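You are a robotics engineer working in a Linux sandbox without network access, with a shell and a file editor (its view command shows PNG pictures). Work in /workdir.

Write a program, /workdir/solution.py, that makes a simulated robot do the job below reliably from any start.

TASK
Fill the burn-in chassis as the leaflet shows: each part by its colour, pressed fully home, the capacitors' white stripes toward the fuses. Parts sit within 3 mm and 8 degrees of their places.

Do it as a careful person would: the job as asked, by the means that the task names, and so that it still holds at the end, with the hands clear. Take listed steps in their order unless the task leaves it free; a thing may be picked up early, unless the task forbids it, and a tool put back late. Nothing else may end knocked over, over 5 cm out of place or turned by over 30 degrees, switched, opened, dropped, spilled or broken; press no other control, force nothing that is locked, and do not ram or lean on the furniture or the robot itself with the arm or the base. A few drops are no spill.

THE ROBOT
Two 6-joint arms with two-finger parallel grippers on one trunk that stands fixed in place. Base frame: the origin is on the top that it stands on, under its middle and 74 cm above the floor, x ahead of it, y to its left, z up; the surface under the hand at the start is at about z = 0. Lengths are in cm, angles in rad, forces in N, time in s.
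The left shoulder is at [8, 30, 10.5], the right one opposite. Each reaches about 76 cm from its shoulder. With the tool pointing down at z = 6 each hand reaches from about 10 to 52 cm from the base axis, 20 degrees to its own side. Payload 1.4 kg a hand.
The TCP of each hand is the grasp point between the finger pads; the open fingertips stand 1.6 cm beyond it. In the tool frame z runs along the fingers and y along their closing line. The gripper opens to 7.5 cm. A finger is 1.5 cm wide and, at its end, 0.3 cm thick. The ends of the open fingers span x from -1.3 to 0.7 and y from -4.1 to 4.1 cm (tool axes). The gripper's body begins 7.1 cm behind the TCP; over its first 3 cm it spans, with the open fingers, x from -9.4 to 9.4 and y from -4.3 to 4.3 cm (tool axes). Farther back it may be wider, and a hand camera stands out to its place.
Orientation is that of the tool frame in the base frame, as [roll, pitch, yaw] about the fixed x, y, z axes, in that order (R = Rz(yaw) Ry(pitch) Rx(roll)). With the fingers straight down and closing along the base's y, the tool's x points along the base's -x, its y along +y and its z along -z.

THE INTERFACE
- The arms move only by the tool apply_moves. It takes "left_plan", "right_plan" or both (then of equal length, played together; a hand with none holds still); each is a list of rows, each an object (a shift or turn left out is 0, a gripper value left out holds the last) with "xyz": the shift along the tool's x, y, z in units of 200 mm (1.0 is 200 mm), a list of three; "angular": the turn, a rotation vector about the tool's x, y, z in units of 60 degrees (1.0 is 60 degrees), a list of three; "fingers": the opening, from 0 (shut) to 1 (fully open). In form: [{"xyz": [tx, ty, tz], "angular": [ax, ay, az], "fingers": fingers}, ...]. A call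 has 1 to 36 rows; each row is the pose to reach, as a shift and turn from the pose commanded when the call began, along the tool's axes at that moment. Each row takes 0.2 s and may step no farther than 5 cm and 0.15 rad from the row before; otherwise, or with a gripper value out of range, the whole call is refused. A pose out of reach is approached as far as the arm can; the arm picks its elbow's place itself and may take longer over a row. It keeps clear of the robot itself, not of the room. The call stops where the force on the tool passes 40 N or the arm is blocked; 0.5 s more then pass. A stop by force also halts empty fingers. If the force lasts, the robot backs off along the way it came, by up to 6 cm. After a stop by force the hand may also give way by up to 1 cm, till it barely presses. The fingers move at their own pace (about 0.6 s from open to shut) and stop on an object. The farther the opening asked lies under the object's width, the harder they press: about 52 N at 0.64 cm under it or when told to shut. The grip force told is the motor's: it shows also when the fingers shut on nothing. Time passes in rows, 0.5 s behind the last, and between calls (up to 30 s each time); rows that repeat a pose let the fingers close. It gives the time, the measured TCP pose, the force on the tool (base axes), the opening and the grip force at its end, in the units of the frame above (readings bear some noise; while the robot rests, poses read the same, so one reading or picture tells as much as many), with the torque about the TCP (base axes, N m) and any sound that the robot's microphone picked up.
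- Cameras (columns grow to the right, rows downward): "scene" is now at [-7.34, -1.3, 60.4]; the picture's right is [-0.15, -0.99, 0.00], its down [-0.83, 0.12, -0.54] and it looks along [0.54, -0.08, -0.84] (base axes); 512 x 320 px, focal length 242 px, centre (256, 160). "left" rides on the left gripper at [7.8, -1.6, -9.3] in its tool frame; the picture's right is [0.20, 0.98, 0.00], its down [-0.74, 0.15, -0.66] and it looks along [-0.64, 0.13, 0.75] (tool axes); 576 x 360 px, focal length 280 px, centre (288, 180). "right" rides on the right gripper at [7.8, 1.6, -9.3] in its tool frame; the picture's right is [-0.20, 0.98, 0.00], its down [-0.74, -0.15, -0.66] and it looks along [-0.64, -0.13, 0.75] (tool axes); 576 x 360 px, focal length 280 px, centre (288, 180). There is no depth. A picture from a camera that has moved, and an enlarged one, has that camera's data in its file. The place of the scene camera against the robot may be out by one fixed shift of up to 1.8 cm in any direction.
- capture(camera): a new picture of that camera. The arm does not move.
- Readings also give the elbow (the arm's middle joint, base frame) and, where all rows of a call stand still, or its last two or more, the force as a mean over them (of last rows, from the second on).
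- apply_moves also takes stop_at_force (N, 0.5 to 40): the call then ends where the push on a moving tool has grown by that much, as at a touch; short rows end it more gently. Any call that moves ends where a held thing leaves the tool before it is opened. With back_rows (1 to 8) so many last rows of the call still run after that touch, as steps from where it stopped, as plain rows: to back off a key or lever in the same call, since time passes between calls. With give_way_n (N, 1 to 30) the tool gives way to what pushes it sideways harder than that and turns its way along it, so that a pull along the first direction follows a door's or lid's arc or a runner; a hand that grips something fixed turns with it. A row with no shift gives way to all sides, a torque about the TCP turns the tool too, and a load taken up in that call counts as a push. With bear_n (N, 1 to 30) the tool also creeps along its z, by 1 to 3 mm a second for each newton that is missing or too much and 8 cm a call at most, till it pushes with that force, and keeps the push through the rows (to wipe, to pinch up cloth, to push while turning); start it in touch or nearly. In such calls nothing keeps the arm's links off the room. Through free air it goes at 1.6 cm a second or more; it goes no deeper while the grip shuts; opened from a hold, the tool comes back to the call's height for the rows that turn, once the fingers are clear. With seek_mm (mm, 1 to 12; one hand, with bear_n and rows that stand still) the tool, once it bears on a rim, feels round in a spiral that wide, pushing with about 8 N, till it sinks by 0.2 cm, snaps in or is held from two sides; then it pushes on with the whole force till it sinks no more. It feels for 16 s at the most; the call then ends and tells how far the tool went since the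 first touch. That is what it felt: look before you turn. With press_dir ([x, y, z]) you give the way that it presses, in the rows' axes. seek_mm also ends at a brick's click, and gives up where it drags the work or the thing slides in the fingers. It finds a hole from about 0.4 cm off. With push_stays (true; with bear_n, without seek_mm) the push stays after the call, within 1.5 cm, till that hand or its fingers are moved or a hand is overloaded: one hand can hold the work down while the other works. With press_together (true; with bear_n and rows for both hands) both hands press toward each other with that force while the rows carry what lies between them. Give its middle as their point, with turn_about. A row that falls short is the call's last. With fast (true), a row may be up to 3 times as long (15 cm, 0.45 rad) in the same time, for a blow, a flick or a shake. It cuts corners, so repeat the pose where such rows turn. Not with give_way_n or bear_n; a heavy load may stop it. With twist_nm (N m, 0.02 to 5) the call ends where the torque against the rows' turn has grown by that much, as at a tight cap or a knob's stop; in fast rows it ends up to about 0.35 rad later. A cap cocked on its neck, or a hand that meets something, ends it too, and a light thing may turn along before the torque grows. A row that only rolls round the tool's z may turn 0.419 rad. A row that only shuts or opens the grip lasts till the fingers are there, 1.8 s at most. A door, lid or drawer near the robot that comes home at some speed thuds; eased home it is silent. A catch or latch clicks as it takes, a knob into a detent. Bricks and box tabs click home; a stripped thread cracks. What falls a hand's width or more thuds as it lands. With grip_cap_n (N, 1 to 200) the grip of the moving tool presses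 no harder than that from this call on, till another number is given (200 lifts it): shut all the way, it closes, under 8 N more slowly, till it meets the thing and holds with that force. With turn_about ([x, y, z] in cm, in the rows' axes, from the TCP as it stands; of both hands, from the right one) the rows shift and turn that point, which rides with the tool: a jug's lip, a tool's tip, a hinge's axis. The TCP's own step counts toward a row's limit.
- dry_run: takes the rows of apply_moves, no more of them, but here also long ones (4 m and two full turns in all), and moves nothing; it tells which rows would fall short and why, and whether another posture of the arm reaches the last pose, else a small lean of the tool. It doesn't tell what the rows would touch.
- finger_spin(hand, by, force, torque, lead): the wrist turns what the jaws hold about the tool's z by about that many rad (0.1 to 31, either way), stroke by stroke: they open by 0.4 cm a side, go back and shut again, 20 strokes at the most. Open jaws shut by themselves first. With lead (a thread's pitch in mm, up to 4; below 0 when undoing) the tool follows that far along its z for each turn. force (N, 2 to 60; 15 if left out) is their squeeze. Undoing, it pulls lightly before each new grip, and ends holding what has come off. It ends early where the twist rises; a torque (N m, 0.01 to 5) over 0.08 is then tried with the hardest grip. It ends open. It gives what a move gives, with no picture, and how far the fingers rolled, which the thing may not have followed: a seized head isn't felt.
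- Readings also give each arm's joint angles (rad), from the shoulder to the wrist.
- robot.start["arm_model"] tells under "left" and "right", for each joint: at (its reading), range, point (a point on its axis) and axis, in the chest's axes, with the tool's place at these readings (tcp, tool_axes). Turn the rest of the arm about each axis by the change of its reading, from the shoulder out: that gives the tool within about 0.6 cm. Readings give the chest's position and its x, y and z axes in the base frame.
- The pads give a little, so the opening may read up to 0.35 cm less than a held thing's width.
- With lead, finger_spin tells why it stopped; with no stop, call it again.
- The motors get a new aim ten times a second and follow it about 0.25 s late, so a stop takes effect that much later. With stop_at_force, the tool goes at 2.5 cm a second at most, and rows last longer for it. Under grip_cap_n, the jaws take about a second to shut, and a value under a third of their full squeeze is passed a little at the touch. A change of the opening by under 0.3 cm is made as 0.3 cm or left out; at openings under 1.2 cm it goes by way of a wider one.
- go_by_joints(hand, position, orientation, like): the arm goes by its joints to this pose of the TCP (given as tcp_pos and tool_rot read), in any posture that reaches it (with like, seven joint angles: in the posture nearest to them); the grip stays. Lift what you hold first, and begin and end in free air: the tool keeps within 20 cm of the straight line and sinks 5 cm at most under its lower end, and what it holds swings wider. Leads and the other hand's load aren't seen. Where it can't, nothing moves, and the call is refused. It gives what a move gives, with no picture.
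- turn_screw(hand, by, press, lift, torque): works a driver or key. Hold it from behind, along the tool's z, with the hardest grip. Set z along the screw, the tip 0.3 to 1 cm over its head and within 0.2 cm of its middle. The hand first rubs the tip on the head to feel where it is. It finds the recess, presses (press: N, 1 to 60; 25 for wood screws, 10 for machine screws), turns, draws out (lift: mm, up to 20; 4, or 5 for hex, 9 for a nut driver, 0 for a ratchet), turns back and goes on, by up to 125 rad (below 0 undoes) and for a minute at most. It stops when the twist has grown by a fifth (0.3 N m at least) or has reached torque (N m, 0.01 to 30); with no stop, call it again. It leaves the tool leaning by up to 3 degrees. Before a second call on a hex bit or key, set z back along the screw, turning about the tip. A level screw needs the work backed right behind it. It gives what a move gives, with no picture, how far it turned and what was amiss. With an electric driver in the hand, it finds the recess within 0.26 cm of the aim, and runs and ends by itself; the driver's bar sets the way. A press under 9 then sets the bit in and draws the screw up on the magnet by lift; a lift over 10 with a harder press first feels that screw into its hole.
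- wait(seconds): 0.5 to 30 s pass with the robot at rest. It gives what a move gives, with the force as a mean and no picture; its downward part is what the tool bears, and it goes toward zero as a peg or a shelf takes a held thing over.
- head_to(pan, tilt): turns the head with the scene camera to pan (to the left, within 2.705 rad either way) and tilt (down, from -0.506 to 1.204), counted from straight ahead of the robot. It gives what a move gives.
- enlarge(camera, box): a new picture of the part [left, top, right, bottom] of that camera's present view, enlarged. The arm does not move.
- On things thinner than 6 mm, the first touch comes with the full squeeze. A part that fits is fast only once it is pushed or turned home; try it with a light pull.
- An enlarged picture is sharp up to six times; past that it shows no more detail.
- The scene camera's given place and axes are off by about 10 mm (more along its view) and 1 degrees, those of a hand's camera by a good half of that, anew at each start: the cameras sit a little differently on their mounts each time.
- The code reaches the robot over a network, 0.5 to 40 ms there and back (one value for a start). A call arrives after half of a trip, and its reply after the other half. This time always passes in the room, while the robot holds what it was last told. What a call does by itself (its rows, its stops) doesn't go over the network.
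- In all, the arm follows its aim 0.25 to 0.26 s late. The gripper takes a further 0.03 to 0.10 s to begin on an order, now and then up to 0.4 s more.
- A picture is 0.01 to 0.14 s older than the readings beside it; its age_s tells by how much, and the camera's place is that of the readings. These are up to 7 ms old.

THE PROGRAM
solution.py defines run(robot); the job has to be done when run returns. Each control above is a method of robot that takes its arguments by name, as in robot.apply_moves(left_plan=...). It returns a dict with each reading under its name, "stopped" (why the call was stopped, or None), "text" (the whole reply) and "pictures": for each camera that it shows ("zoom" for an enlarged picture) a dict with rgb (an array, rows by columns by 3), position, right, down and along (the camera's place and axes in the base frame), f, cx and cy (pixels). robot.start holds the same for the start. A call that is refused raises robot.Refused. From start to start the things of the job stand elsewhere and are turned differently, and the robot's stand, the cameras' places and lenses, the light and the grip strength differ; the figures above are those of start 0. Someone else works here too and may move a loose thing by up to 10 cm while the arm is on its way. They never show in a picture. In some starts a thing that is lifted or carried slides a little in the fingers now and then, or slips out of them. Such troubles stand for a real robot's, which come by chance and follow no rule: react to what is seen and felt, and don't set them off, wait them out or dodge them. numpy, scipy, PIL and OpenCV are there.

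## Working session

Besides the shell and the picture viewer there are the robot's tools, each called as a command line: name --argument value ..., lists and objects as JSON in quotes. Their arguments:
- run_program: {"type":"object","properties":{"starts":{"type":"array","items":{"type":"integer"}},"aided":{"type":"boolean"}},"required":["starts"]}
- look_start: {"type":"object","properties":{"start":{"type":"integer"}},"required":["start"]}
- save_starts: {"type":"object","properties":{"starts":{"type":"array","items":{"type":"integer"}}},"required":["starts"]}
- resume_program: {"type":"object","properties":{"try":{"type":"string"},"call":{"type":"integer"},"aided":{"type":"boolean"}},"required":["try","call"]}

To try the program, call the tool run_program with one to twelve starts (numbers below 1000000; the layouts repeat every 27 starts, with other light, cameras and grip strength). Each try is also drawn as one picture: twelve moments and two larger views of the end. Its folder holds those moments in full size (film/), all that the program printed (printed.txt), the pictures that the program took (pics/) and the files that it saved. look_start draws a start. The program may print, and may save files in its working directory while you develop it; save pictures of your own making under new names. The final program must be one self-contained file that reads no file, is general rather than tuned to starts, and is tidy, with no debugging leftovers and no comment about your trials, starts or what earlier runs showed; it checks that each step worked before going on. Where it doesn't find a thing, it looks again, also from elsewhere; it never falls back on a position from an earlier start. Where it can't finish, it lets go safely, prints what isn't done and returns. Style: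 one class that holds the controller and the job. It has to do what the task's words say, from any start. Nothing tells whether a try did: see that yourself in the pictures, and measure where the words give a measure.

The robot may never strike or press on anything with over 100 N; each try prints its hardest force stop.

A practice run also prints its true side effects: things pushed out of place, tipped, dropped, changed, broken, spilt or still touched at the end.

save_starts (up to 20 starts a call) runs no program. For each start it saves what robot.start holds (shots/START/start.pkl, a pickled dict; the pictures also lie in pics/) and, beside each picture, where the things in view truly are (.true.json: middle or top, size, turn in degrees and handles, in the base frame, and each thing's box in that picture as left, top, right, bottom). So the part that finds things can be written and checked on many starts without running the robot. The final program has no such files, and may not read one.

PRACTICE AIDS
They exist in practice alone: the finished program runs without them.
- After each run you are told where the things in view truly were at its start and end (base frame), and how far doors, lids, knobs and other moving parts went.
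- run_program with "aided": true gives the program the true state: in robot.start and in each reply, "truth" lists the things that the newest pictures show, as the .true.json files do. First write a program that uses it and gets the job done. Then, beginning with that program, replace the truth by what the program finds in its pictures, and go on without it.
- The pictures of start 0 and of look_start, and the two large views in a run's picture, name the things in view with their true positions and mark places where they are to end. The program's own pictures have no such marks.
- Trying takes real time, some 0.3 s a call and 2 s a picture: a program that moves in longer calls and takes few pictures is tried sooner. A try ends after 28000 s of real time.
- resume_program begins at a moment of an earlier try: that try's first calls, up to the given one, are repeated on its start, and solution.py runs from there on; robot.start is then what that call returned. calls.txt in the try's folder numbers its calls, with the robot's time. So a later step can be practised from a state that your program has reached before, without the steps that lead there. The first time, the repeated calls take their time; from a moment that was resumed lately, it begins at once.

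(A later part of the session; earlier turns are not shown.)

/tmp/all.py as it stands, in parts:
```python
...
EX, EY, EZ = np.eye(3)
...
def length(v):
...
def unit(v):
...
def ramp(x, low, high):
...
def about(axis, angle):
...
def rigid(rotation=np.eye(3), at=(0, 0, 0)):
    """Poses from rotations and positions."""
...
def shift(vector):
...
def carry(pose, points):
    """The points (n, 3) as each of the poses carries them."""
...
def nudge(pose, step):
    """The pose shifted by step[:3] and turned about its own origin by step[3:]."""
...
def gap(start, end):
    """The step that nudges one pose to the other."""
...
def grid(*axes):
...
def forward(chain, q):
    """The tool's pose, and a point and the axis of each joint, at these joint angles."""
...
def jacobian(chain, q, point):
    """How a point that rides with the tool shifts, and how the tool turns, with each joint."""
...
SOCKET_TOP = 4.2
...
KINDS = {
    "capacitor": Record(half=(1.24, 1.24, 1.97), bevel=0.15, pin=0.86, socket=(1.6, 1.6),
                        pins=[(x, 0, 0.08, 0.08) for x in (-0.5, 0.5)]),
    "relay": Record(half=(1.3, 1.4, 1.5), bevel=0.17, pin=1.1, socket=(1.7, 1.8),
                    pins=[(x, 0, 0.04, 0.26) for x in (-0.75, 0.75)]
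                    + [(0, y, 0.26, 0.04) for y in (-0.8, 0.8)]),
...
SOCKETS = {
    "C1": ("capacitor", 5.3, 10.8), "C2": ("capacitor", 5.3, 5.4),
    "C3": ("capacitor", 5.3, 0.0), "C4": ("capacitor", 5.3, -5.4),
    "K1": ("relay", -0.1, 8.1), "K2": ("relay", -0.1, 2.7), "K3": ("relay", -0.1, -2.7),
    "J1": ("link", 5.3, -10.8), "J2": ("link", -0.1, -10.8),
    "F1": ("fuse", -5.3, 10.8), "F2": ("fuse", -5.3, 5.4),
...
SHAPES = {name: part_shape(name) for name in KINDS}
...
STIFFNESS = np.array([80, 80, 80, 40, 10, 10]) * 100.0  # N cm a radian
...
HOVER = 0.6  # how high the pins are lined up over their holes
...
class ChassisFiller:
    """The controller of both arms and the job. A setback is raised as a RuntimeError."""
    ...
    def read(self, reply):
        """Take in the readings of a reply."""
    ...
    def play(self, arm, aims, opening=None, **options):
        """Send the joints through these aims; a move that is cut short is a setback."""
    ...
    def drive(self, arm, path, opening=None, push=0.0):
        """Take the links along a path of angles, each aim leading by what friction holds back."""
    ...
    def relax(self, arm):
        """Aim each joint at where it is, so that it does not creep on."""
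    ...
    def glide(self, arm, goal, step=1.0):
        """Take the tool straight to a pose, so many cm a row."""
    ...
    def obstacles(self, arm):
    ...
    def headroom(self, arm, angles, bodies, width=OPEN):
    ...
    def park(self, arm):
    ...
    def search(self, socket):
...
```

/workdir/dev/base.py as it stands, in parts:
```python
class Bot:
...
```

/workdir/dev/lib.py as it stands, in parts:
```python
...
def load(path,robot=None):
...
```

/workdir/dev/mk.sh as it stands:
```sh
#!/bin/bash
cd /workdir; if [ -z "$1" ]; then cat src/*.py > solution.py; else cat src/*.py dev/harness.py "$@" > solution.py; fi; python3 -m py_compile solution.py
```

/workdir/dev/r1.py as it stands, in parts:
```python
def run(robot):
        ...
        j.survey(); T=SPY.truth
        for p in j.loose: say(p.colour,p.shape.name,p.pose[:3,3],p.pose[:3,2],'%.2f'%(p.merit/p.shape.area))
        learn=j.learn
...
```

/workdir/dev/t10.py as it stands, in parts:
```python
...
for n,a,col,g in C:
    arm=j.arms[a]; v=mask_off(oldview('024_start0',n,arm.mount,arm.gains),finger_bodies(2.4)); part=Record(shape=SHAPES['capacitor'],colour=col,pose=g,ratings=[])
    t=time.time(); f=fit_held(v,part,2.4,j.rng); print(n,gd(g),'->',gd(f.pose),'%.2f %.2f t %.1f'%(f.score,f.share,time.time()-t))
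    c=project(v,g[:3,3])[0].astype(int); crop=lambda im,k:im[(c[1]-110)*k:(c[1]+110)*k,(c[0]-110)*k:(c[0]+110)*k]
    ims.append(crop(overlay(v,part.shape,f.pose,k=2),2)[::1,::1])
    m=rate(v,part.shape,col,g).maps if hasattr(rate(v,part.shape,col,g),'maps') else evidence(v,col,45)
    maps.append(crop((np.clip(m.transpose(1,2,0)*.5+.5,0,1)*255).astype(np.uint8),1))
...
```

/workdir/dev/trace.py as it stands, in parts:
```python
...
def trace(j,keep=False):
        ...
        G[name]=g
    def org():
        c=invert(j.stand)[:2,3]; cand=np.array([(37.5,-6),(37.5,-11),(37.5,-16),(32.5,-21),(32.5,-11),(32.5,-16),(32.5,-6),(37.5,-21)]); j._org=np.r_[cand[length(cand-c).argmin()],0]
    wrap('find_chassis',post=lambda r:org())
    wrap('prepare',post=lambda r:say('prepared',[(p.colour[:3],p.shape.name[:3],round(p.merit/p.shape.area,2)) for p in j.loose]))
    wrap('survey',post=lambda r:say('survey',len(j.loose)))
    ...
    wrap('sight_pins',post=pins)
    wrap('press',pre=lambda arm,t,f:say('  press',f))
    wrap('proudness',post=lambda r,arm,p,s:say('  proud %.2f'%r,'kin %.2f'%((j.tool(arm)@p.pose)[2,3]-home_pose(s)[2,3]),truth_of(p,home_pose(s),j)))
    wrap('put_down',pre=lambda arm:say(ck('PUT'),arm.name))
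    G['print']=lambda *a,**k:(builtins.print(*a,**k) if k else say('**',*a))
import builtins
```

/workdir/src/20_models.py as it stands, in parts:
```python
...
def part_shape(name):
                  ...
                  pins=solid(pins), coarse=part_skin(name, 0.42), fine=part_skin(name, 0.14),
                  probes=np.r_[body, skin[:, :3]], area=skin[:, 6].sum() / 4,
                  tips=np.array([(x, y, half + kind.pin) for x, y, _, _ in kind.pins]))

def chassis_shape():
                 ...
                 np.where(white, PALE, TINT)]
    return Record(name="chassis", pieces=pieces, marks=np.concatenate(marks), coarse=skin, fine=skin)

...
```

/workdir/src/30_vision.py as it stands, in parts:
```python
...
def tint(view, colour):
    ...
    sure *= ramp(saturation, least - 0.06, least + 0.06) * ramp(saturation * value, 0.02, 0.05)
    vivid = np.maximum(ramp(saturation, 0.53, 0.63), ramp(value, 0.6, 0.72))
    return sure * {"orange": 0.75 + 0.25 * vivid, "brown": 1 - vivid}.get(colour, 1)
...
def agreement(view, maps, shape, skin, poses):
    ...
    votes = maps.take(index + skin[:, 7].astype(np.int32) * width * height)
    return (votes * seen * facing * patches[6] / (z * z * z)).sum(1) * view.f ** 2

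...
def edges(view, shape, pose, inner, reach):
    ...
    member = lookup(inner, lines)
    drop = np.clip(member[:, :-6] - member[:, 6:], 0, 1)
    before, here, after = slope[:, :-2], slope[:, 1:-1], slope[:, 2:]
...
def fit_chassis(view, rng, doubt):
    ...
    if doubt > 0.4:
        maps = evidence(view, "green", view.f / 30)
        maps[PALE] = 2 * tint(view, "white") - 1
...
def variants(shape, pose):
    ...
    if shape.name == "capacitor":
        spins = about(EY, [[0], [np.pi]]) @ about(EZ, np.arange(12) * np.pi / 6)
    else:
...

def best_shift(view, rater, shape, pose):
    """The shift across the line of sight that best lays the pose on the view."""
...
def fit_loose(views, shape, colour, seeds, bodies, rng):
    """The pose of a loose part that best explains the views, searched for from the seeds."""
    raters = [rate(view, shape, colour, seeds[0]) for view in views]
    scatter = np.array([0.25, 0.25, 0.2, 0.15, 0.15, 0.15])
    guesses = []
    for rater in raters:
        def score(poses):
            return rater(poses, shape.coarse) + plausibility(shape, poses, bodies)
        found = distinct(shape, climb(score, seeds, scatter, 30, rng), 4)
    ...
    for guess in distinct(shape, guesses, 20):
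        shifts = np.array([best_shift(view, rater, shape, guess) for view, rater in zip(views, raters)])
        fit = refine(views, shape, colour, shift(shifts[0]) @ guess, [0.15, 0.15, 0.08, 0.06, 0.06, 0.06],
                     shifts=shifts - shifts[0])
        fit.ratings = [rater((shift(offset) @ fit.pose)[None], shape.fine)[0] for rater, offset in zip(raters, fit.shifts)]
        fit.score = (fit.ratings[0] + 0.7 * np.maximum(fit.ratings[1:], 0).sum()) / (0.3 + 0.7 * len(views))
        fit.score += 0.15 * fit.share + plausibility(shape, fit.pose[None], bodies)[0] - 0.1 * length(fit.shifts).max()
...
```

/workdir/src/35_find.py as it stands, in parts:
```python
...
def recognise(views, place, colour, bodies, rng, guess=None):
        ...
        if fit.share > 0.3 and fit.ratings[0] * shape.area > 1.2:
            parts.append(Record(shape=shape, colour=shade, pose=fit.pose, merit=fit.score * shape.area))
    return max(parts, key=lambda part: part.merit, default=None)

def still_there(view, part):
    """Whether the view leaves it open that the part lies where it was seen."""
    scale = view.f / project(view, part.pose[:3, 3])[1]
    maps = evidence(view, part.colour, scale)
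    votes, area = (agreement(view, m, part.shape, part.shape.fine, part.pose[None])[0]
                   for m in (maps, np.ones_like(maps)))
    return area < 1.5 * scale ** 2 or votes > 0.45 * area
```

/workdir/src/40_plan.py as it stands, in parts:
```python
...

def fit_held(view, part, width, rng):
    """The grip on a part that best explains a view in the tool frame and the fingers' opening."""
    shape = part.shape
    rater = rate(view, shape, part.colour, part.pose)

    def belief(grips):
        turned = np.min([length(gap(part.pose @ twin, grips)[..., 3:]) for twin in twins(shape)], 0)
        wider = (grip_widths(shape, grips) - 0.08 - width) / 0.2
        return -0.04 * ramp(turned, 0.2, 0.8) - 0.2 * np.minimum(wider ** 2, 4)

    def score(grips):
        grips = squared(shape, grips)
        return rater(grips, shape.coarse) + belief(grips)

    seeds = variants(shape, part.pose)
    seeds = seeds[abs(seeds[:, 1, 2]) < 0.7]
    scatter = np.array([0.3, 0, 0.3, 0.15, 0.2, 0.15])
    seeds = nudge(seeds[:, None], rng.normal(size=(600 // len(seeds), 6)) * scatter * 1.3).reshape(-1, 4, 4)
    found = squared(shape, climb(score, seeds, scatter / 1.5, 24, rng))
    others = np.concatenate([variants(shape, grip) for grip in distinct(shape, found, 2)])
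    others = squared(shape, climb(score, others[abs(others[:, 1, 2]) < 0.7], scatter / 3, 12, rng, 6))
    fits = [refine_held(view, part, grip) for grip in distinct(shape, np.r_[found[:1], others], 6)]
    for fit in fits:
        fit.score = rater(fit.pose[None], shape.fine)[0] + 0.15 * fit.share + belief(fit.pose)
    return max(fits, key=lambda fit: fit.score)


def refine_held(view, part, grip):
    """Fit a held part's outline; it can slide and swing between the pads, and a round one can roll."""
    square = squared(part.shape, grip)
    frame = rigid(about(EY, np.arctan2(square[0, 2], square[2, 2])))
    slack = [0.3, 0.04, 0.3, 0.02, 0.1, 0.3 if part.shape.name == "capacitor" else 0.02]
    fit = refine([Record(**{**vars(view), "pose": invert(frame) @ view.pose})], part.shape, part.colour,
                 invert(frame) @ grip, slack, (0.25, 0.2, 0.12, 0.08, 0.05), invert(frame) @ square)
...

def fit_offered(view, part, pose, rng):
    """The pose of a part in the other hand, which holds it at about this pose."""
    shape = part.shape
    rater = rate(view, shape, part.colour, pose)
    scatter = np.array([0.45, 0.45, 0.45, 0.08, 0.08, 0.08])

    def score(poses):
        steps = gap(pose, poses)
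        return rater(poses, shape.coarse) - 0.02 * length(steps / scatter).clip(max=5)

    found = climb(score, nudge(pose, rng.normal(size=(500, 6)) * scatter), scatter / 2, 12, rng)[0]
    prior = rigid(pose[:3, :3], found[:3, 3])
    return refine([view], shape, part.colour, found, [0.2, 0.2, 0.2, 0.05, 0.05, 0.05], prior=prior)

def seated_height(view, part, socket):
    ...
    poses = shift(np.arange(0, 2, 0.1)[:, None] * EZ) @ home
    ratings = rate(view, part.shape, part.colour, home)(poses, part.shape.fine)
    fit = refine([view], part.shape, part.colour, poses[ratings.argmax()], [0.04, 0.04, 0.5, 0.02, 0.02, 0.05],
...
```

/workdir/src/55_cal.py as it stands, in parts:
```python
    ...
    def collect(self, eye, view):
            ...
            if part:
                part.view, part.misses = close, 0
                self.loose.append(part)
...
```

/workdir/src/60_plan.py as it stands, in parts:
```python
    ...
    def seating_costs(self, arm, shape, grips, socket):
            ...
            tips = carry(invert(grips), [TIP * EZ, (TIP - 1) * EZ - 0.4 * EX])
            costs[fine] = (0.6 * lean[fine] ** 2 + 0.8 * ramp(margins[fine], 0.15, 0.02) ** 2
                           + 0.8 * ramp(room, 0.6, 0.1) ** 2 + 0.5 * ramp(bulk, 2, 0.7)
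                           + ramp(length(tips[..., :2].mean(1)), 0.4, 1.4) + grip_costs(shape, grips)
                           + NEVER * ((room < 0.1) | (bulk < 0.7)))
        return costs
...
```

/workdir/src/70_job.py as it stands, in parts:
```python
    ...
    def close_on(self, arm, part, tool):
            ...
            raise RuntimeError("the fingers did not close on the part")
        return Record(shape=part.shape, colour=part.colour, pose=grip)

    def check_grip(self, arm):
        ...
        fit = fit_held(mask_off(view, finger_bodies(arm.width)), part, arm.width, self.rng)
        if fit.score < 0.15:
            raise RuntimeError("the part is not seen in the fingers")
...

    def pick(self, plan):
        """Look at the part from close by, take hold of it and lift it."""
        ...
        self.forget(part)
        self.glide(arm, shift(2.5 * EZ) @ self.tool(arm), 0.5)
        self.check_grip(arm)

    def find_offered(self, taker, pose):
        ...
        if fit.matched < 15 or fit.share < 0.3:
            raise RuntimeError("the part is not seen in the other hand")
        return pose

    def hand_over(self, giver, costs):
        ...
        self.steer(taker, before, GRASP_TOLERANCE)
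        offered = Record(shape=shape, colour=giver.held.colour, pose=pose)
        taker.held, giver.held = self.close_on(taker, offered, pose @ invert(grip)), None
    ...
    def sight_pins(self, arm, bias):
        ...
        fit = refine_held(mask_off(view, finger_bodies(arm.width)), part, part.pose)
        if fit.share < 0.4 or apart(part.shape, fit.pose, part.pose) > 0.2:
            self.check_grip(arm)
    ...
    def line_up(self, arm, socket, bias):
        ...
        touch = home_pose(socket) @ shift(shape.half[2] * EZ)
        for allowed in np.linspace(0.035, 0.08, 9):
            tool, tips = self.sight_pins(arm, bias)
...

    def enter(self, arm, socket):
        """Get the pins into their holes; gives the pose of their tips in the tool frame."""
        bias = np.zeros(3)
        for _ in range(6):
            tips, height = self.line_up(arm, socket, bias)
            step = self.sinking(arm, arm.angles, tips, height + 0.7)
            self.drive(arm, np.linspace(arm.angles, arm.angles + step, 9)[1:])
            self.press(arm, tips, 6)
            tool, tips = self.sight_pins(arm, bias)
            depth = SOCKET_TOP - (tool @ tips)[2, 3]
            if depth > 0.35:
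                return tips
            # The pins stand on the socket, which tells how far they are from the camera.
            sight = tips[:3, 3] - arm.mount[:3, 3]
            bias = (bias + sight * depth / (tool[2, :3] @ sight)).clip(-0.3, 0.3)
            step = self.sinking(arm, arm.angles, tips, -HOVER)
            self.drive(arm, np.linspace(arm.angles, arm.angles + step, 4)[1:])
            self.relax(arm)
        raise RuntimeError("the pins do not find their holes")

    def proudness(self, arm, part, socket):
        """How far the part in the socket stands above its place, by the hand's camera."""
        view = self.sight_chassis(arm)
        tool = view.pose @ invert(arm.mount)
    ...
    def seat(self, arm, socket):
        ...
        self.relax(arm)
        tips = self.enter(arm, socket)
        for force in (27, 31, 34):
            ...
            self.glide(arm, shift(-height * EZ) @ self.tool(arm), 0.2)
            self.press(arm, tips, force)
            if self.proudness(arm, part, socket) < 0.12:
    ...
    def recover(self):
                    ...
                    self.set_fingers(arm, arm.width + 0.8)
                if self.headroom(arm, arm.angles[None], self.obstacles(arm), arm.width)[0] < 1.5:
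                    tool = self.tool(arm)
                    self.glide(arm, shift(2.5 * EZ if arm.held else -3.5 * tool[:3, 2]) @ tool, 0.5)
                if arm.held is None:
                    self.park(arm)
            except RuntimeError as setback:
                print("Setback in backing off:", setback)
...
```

View /tmp/a.png

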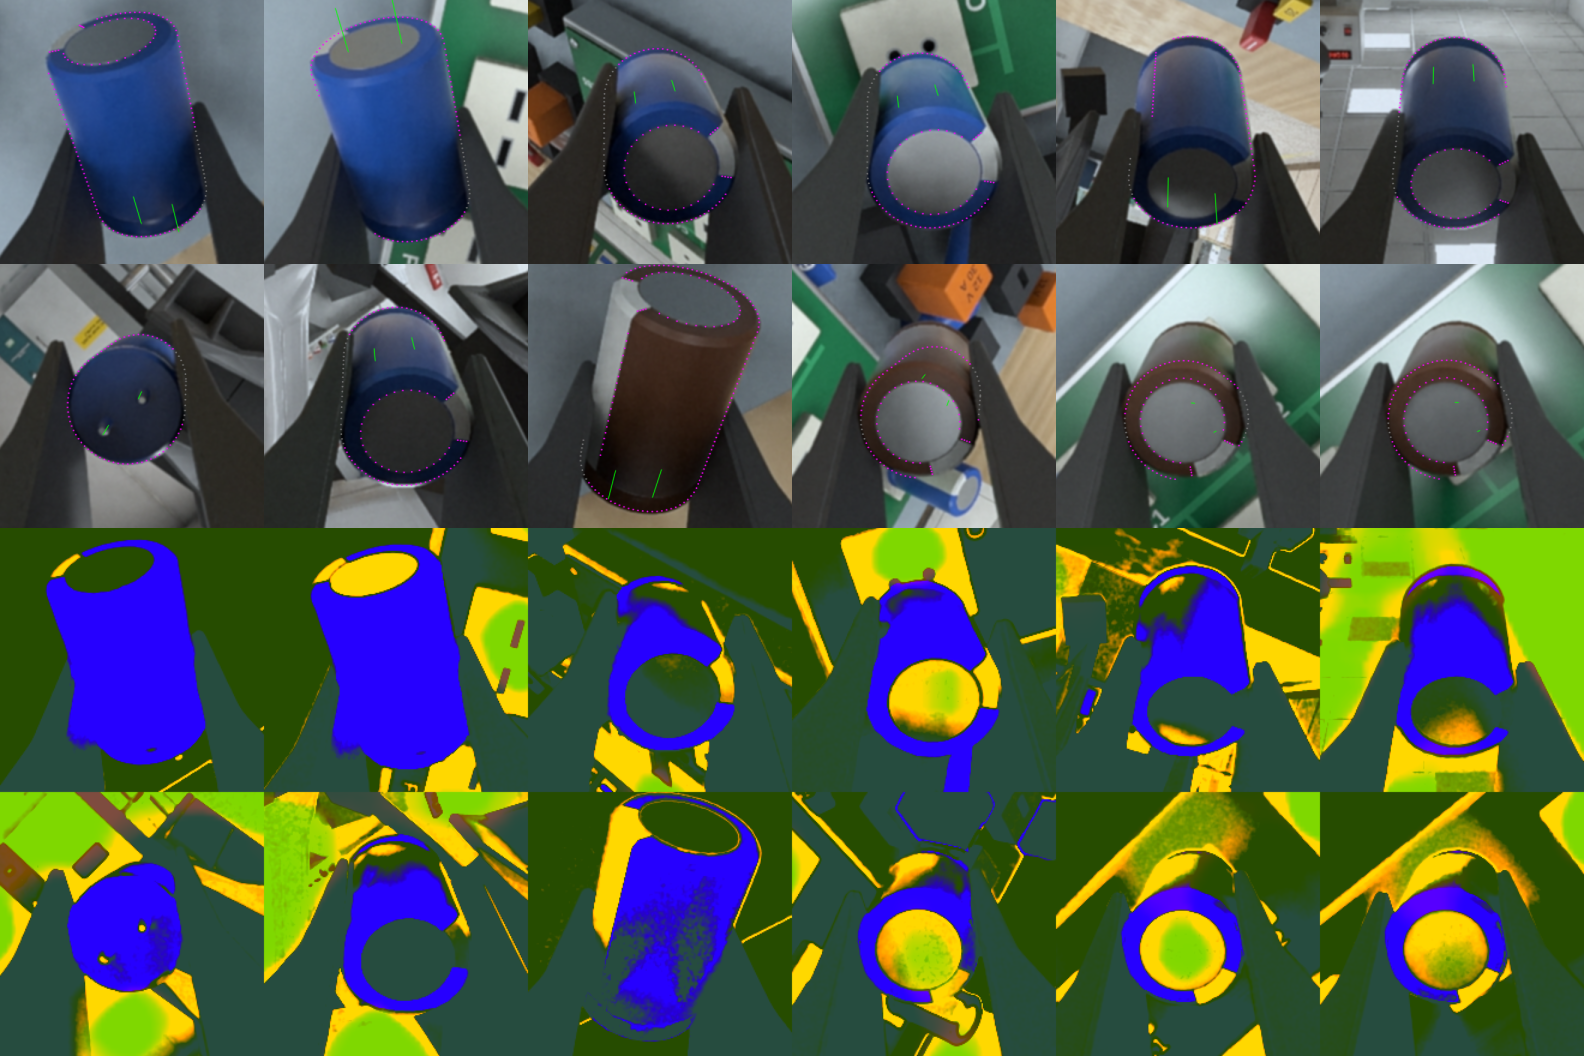

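```bash
cd /workdir && cat > dev/ed.py <<'E'
def sub(f,a,b,n=1):
    f='/workdir/'+f; s=open(f).read(); assert a in s,(f,a); open(f,'w').write(s.replace(a,b,n))
def redef(f,name,new):
    """replace the def of this name (function or method) by new text"""
    import re
    f='/workdir/'+f; s=open(f).read(); m=re.search(r'^( *)def '+name+r'\(',s,re.M); assert m,(f,name)
    ind=len(m.group(1)); e=re.compile(r'\n+(?= {0,%d}\S)'%ind).search(s,m.end()); end=e.start() if e else len(s.rstrip('\n'))
    open(f,'w').write(s[:m.start()]+new.strip('\n')+s[end:])
E
python3 - <<'E'
exec(open('/workdir/dev/ed.py').read())
V='src/30_vision.py'
sub(V,"vivid = np.maximum(ramp(saturation, 0.53, 0.63), ramp(value, 0.6, 0.72))","vivid = np.maximum(ramp(saturation, 0.53, 0.63) * ramp(value, 0.3, 0.48), ramp(value, 0.6, 0.72))")
redef(V,'evidence','''
def evidence(view, colour, thin):
    """How much each pixel speaks for a tinted or a pale surface, or for a pin thinner than so many pixels."""
    _, saturation, value = cv2.split(view.hsv)
    own = tint(view, colour)
    plain = ramp(saturation, 0.13, 0.07)
    grey = plain * ramp(value, 0.28, 0.4)
    around = cv2.morphologyEx(grey, cv2.MORPH_OPEN, np.ones([int(thin / 2) * 2 + 1] * 2, np.uint8))
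    against = 1 - 0.5 * np.maximum(ramp(saturation, 0.4, 0.55), ramp(value, 0.3, 0.2))
    return np.stack([own - against * (1 - own), 0.4 * grey + 0.4 * ramp(saturation, 0.26, 0.1) - 0.2 - own,
                     2.2 * (grey - around) - 0.7 * (1 - grey) * (1 - 0.5 * plain)])
''')
sub(V,"""    return (votes * seen * facing * patches[6] / (z * z * z)).sum(1) * view.f ** 2""",
"""    mirror = ramp(facing / np.sqrt(x * x + y * y + z * z), 0.65, 0.3) * (skin[:, 7] == TINT)
    votes += mirror * (0.1 - votes.clip(max=0.1)) * shape.gloss  # a slanting surface mirrors other colours
    return (votes * seen * facing * patches[6] / (z * z * z)).sum(1) * view.f ** 2""")
sub(V,"drop = np.clip(member[:, :-6] - member[:, 6:], 0, 1)","drop = np.clip(member[:, :-6] - member[:, 6:], 0.33 * shape.gloss, 1)")
sub(V,'maps = evidence(view, "green", view.f / 30)','maps = evidence(view, "green", 1)')
redef(V,'rate','''
def witness(view, shape, colour, pose):
    """What a view has to say on a part near this pose."""
    scale = view.f / project(view, pose[:3, 3])[1]
    return Record(view=view, shape=shape, pose=pose, area=shape.area * scale ** 2,
                  maps=evidence(view, colour, shape.thin * scale))


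def rate(seen, poses, fine=False):
    """How well each of the poses agrees with a witness; about 1 for a clear match."""
    return agreement(seen.view, seen.maps, seen.shape, seen.shape.fine if fine else seen.shape.coarse, poses) / seen.area
''')
redef(V,'best_shift','''
def best_shift(seen, pose):
    """The shift across the line of sight that best lays the pose on a witness."""
    steps = grid(*[np.linspace(-0.8, 0.8, 9)] * 2) @ seen.view.pose[:3, :2].T
    return steps[np.argmax(rate(seen, shift(steps) @ pose) - 0.08 * length(steps))]
''')
sub(V,"raters = [rate(view, shape, colour, seeds[0]) for view in views]","witnesses = [witness(view, shape, colour, seeds[0]) for view in views]")
sub(V,"    for rater in raters:\n","    for seen in witnesses:\n")
sub(V,"return rater(poses, shape.coarse) + plausibility","return rate(seen, poses) + plausibility")
sub(V,"[best_shift(view, rater, shape, guess) for view, rater in zip(views, raters)]","[best_shift(seen, guess) for seen in witnesses]")
sub(V,"""        fit.ratings = [rater((shift(offset) @ fit.pose)[None], shape.fine)[0] for rater, offset in zip(raters, fit.shifts)]
""","""        fit.witnesses = [Record(**{**vars(seen), "pose": shift(offset) @ fit.pose})
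                         for seen, offset in zip(witnesses, fit.shifts)]
        fit.ratings = [rate(seen, seen.pose[None], True)[0] for seen in fit.witnesses]
""")
sub(V,"about(EZ, np.arange(12) * np.pi / 6)","about(EZ, np.arange(24) * np.pi / 12)")
M='src/20_models.py'
sub(M,"area=skin[:, 6].sum() / 4,","area=skin[:, 6].sum() / 4,\n                  thin=2 * max(kind.pins[0][2:]) + 0.35, gloss=0.9 if name == \"capacitor\" else 0.6,")
sub(M,"coarse=skin, fine=skin)","coarse=skin, gloss=0)")
F='src/35_find.py'
sub(F,"pose=fit.pose, merit=fit.score * shape.area))","pose=fit.pose, witnesses=fit.witnesses,\n                                merit=fit.score * shape.area))")
redef(F,'still_there','''
def still_there(view, part):
    """Whether the view leaves it open that the part lies where it was seen."""
    scale = view.f / project(view, part.pose[:3, 3])[1]
    skin = part.shape.fine[part.shape.fine[:, 7] == TINT]
    own = tint(view, part.colour)
    votes, area = (agreement(view, image, part.shape, skin, part.pose[None])[0] for image in (own, np.ones_like(own)))
    return area < 1.5 * scale ** 2 or votes > 0.5 * area
''')
P='src/40_plan.py'
redef(P,'fit_held','''
def fit_held(view, part, width, rng):
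    """The grip on a part that best explains a view in the tool frame and the fingers' opening."""
    shape = part.shape
    seen = witness(view, shape, part.colour, part.pose)

    def belief(grips, prior):
        steps = gap(prior, grips)
        return -0.12 * ramp(length(steps[..., 3:]), 0.08, 0.4) - 0.06 * ramp(length(steps[..., :3]), 0.2, 0.7)

    def fit_near(prior):
        scatter = np.array([0.3, 0, 0.3, 0.1, 0.15, 0.1])
        found = climb(lambda grips: rate(seen, squared(shape, grips)) + belief(grips, prior),
                      nudge(prior, rng.normal(size=(400, 6)) * scatter * 1.3), scatter / 1.5, 16, rng)
        fits = [refine_held(view, part, grip) for grip in [prior] + distinct(shape, squared(shape, found), 4)]
        for fit in fits:
            fit.score = rate(seen, fit.pose[None], True)[0] + 0.5 * (fit.share - 1) + belief(fit.pose, prior)
        return max(fits, key=lambda fit: fit.score)

    fit = fit_near(squared(shape, part.pose))
    seen.pose = fit.pose
    part.witnesses = part.witnesses[-7:] + [seen]
    turns = variants(shape, np.eye(4))
    votes = sum(rate(each, each.pose @ turns, True) for each in part.witnesses)
    votes -= 0.3 * np.minimum(((grip_widths(shape, fit.pose @ turns) - 0.08 - width) / 0.2) ** 2, 4)
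    best = turns[np.argmax(votes + 0.03 * (np.trace(turns, 0, 1, 2) > 3.99))]
    if np.trace(best) < 3.99:
        for each in part.witnesses:
            each.pose = each.pose @ best
        fit = fit_near(squared(shape, seen.pose))
        seen.pose = fit.pose
    return fit
''')
redef(P,'fit_offered','''
def fit_offered(view, part, pose, rng):
    """The pose of a part in the other hand, which holds it at about this pose."""
    shape = part.shape
    seen = witness(view, shape, part.colour, pose)
    scatter = np.array([0.45, 0.45, 0.45, 0.04, 0.04, 0.04])
    found = climb(lambda poses: rate(seen, poses) - 0.02 * length(gap(pose, poses) / scatter).clip(max=5),
                  nudge(pose, rng.normal(size=(500, 6)) * scatter), scatter / 2, 12, rng)[0]
    fit = refine([view], shape, part.colour, found, [0.2, 0.2, 0.2, 0.03, 0.03, 0.03],
                 prior=rigid(pose[:3, :3], found[:3, 3]))
    fit.seen, seen.pose = seen, fit.pose
    return fit
''')
sub(P,"ratings = rate(view, part.shape, part.colour, home)(poses, part.shape.fine)","ratings = rate(witness(view, part.shape, part.colour, home), poses, True)")
E
sed -i 's/ratings=\[\])/witnesses=[])/; s/m=rate(v.*/m=witness(v,part.shape,col,g).maps/' dev/t10.py; python3 dev/t10.py
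```

```text
88 lean -90 roll -61 at [0.8  0.   0.73] -> lean -91 roll -62 at [0.84 0.   0.84] 0.80 0.94 t 0.0
90 lean -91 roll -62 at [0.84 0.   0.85] -> lean -91 roll -63 at [0.84 0.01 0.85] 0.87 0.94 t 0.0
174 lean -18 roll  60 at [-0.79  0.    1.62] -> lean -16 roll  62 at [-0.66  0.    1.63] 0.34 0.97 t 0.0
178 lean -16 roll  61 at [-0.66  0.    1.63] -> lean -16 roll  62 at [-0.69  0.01  1.69] 0.53 0.94 t 0.0
740 lean   0 roll  61 at [-0.15  0.    2.42] -> lean   1 roll  73 at [-0.1   0.03  2.56] 0.36 0.99 t 0.0
743 lean   0 roll  61 at [-0.15  0.    2.42] -> lean   1 roll  74 at [-0.11  0.03  2.59] 0.33 0.99 t 0.0
757 lean 150 roll -59 at [-1.24  0.    1.65] -> lean 150 roll -59 at [-1.25  0.01  1.83] 0.50 0.98 t 0.0
772 lean -18 roll  61 at [-0.77  0.    1.72] -> lean -13 roll  62 at [-0.6   0.03  1.8 ] 0.35 0.97 t 0.0
824 lean -90 roll-105 at [0.87 0.   0.54] -> lean -89 roll-104 at [ 0.88 -0.02  0.6 ] 0.63 0.95 t 0.0
840 lean -19 roll 149 at [-0.64  0.    1.72] -> lean -18 roll 149 at [-0.56 -0.    1.85] 0.32 0.93 t 0.1
845 lean -19 roll 149 at [-0.64  0.    1.72] -> lean -18 roll 150 at [-0.57 -0.01  1.85] 0.37 1.00 t 0.0
849 lean -19 roll 149 at [-0.64  0.    1.72] -> lean -18 roll 150 at [-0.58 -0.01  1.86] 0.37 1.00 t 0.0
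```

```bash
cd /workdir && python3 - <<'E'
exec(open('/workdir/dev/ed.py').read())
J='src/70_job.py'
sub(J,"return Record(shape=part.shape, colour=part.colour, pose=grip)","return Record(**{**vars(part), \"pose\": grip})")
sub(J,"if fit.score < 0.15:","if fit.score < 0.05 or fit.share < 0.5:")
sub(J,"""        self.glide(arm, shift(2.5 * EZ) @ self.tool(arm), 0.5)
        self.check_grip(arm)""","""        self.lift(arm, 2.5)
        self.check_grip(arm)""")
sub(J,"    def pick(self, plan):",'''    def lift(self, arm, height):
        """Raise the held part straight up, pulling harder while it sticks."""
        goal = shift(height * EZ) @ self.tool(arm)
        self.glide(arm, goal, 0.5)
        for force in (8, 16, 24, 32):
            if goal[2, 3] - self.tool(arm)[2, 3] < height / 2:
                return
            self.press(arm, -force)
        raise RuntimeError("the part is stuck")

    def pick(self, plan):''')
sub(J,"""            raise RuntimeError("the part is not seen in the other hand")
""","""            raise RuntimeError("the part is not seen in the other hand")
        part.witnesses.append(fit.seen)
""")
sub(J,"offered = Record(shape=shape, colour=giver.held.colour, pose=pose)","offered = Record(**{**vars(giver.held), \"pose\": pose})")
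sub(J,"if fit.share < 0.4 or apart","if fit.share < 0.6 or apart")
redef(J,'press','''
    def press(self, arm, force):
        """Push the held part straight down with this force for a moment, then ease off."""
        point = carry(forward(arm.chain, arm.q)[0] @ arm.held.pose, arm.held.shape.tips).mean(0)
        give = -jacobian(arm.chain, arm.q, point)[2] / STIFFNESS
        forces = np.r_[np.linspace(0, force, int(abs(force) / 3) + 2), [force] * 4, np.linspace(force, 0, 5)]
        try:
            self.play(arm, arm.aim + forces[1:, None] * give)
        except RuntimeError:
            pass  # the robot has eased off by itself; what the push did is looked at next
''')
redef(J,'enter','''
    def enter(self, arm, socket):
        """Get the pins into their holes."""
        bias = np.zeros(3)
        for _ in range(5):
            tips, height = self.line_up(arm, socket, bias)
            step = self.sinking(arm, arm.angles, tips, height + 0.7)
            self.drive(arm, np.linspace(arm.angles, arm.angles + step, 9)[1:])
            self.press(arm, 12)
            tool, tips = self.sight_pins(arm, bias)
            depth, low = SOCKET_TOP - (tool @ tips)[2, 3], self.tool(arm)[2, 3]
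            if depth > 0.4:
                return
            step = self.sinking(arm, arm.angles, tips, -HOVER)
            self.drive(arm, np.linspace(arm.angles, arm.angles + step, 4)[1:])
            self.relax(arm)
            if self.tool(arm)[2, 3] < low + HOVER / 3:
                return  # the holes hold the pins back
            # The pins stood on the socket, which tells how far they are from the camera.
            sight = tips[:3, 3] - arm.mount[:3, 3]
            bias = (bias + sight * depth / (tool[2, :3] @ sight)).clip(-0.25, 0.25)
        raise RuntimeError("the pins do not find their holes")
''')
sub(J,"tips = self.enter(arm, socket)","self.enter(arm, socket)")
sub(J,"self.press(arm, tips, force)","self.press(arm, force)")
sub(J,"""                if self.headroom(arm, arm.angles[None], self.obstacles(arm), arm.width)[0] < 1.5:
                    tool = self.tool(arm)
                    self.glide(arm, shift(2.5 * EZ if arm.held else -3.5 * tool[:3, 2]) @ tool, 0.5)
                if arm.held is None:
                    self.park(arm)
""","""                cramped = self.headroom(arm, arm.angles[None], self.obstacles(arm), arm.width)[0] < 1.5
                if cramped and arm.held:
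                    self.lift(arm, 2.5)
                elif cramped:
                    self.glide(arm, self.tool(arm) @ shift(-3.5 * EZ), 0.5)
                if arm.held is None:
                    self.park(arm)
""")
sub(J,"for allowed in np.linspace(0.035, 0.08, 9):","for allowed in np.linspace(0.04, 0.08, 7):")
P='src/60_plan.py'
sub(P,"""            costs[fine] = (0.6""","""            slant = np.arccos(np.sum(unit(grips[:, :3, 3] - arm.mount[:3, 3]) * grips[:, :3, 2], 1))
            costs[fine] = (ramp(slant, 0.7, 0.25) ** 2 + 0.6""")
sub(P,"NEVER * ((room < 0.1) | (bulk < 0.7)))","NEVER * ((room < 0.1) | (bulk < 0.7) | (slant < 0.22)))")
sub('src/55_cal.py',"part.view, part.misses = close, 0","part.view, part.misses = close, 0")
sub('dev/trace.py',"wrap('press',pre=lambda arm,t,f:say('  press',f))","wrap('press',pre=lambda arm,f:say('  press',f))")
sub('dev/trace.py',"round(p.merit/p.shape.area,2)","'%.2f'%(p.merit/p.shape.area)")
E
cat > dev/store.py <<'E'


# ---- dev: compact pickles; views are rebuilt from the pictures of the runs in RUNS
import pickle,glob,json,zlib,io,functools
RUNS=[]
@functools.lru_cache(8)
def _index(run):
    calls=[int(l.split()[0]) for l in open(f'/workdir/runs/{run}/calls.txt') if l.split()[-1] in('enlarge','capture')]
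    fs=sorted((f for f in glob.glob(f'/workdir/runs/{run}/pics/*.png') if not f.split('/')[-1].startswith('000')),key=lambda f:int(f.split('/')[-1].split('_')[0]))
    return dict(zip(calls[len(calls)-len(fs):],fs))
def _view(n,pose,gains,depth):
    f=next(_index(r)[n] for r in RUNS if n in _index(r)); p=json.load(open(f[:-4]+'.json')); p['rgb']=cv2.imread(f)[...,::-1]
    v=_make_view(p,pose,gains); v.n=n; v.gains=gains
    v.depth=cv2.resize(np.frombuffer(zlib.decompress(depth),np.float16).reshape(v.size[::-1]//2).astype(np.float32),tuple(v.size),interpolation=cv2.INTER_NEAREST); return v
def _witness(view,name,colour,pose):
    w=_mkwitness(view,SHAPES[name],colour,pose); w.colour=colour; return w
def _shape(name): return SHAPES[name]
_make_view=make_view; _mkwitness=witness
class Pk(pickle.Pickler):
    def persistent_id(s,o):
        if type(o) is Record:
            d=vars(o)
            if 'hsv' in d: return ('_view',(o.n,o.pose,o.gains,zlib.compress(o.depth[::2,::2].astype(np.float16).tobytes(),1)))
            if 'maps' in d: return ('_witness',(o.view,o.shape.name,o.colour,o.pose))
            if 'pieces' in d and o.name in SHAPES: return ('_shape',(o.name,))
class Un(pickle.Unpickler):
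    def persistent_load(s,p): return globals()[p[0]](*p[1])
def pack(o): b=io.BytesIO(); Pk(b,4).dump(o); return b.getvalue()
def unpack(b): return Un(io.BytesIO(b)).load()
def records(run):
    RUNS[:]=[run]; f=open(f'/workdir/runs/{run}/vis.pkl','rb')
    while True:
        try: yield pickle.load(f)
        except EOFError: return
def restore(path,robot=None,runs=()):
    RUNS[:]=[path.split('/')[0],*runs]; j=ChassisFiller.__new__(ChassisFiller); j.__dict__.update(unpack(open('/workdir/runs/'+path,'rb').read())); j.robot=robot; return j
E
cat > dev/harness.py <<'E'


# ---- dev harness
import time,traceback,sys,os,copy,builtins
np.set_printoptions(suppress=True,linewidth=220,precision=2)
OUT=open('out.txt','w'); VIS=open('vis.pkl','wb')
class Halt(BaseException): pass
class Spy:
    def __init__(s,r): s._r=r; s.start=r.start; s.Refused=r.Refused; s.n=0; s.limit=10**6; s.last=r.start; s.t=r.start.get('time_s',0); s.truth=r.start.get('truth')
    def __getattr__(s,k):
        f=getattr(s._r,k)
        def g(**kw):
            if s.n>=s.limit: raise Halt()
            r=f(**kw); s.n+=1; s.last=r; s.t=r.get('time_s',s.t); s.truth=r.get('truth') or s.truth
            if r.get('stopped') or 'reach' in r['text'] or 'would' in r['text'] or 'sound' in r['text']: say('  !!',k,r.get('stopped'),[l[:150] for l in r['text'].split('\n') if 'row' in l and not r.get('stopped') or 'sound' in l])
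            return r
        return g
SPY=None
def say(*a): builtins.print(f'[{SPY.n:4d} {SPY.t:6.1f}]',*a,file=OUT,flush=True)
def make_view(picture,pose,gains):
    v=_make_view(picture,pose,gains); v.n=SPY.n; v.gains=gains; return v
def witness(view,shape,colour,pose):
    w=_mkwitness(view,shape,colour,pose); w.colour=colour; return w
def make(robot,state=None,runs=()):
    global SPY
    SPY=Spy(robot)
    if state is None: return ChassisFiller(SPY)
    j=restore(state,SPY,runs); SPY.n=j.__dict__.pop('_n'); return j
def dump(j,name): open(name,'wb').write(pack({k:v for k,v in j.__dict__.items() if k!='robot'}|{'_n':SPY.n,'tables':{}}))
def note(kind,**k): pickle.dump((kind,SPY.n,pack(k)),VIS); VIS.flush()
def guard(j,f):
    try: f()
    except Halt: say('HALT')
    except Exception: say(traceback.format_exc()[-1200:])
    say('cpu %.0f'%time.process_time()); dump(j,'end.pkl')
E
python3 - <<'E'
exec(open('/workdir/dev/ed.py').read())
T='dev/trace.py'
sub(T,"    def org():","""    def record(name):
        f=G[name]
        def g(*a,**k):
            args=pack([x for x in a if not isinstance(x,np.random.Generator)]); r=f(*a,**k)
            out=r.pose if hasattr(r,'pose') else r
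            note(name,args=args,out=out,truth=SPY.truth,org=j.__dict__.get('_org'),tools=[j.tool(x) for x in j.arms],widths=[x.width for x in j.arms]); return r
        G[name]=g
    for name in ('fit_held','fit_offered','recognise','seated_height'): record(name)
    def org():""")
sub(T,"import builtins\n","")
sub(T,"G['print']=lambda *a,**k:(builtins.print(*a,**k) if k else say('**',*a))","G['print']=lambda *a:say('**',*a)")
sub('dev/mk.sh',"dev/harness.py","dev/store.py dev/harness.py")
E
cat >> dev/lib.py <<'E'
exec(open('/workdir/dev/store.py').read())
E
cat > dev/f1.py <<'E'
def run(robot):
    j=make(robot); trace(j); SPY.limit=420
    order=list(KINDS); k=int(np.random.default_rng().integers(4)); k={(37,-6):0}.get(0,k)
    def go():
        j.prepare()
        while True:
            before=len(j.placed)
            for name in order[k:]+order[:k]:
                keep=dict(SOCKETS); s=next(s for s in SOCKETS if SOCKETS[s][0]==name and s not in j.placed)
                one(j,s)
            if len(j.placed)==before: break
    guard(j,go)
def one(j,socket):
    setbacks=holding=0
    while socket not in j.placed and setbacks<3:
        arm=next((a for a in j.arms if a.held),None)
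        try:
            if arm: j.check_grip(arm); j.deliver(arm,socket)
            else:
                plan=j.plan_pick(j.arms,j.spares(socket),socket)
                if plan is None: say('NOPLAN',socket); return
                plan.part.misses+=1; j.pick(plan); j.deliver(plan.arm,socket)
        except RuntimeError as e: say('** Setback',socket,e); setbacks+=1; j.recover()
    for a in j.arms:
        if a.held: j.put_down(a); j.survey()
E
dev/mk.sh dev/trace.py dev/f1.py && rm -rf runs/0{0,1}*/pics runs/024_start5/pics; free -m | head -2
```

```text
               total        used        free      shared  buff/cache   available
Mem:            3984         363        3505          13         342        3621
```

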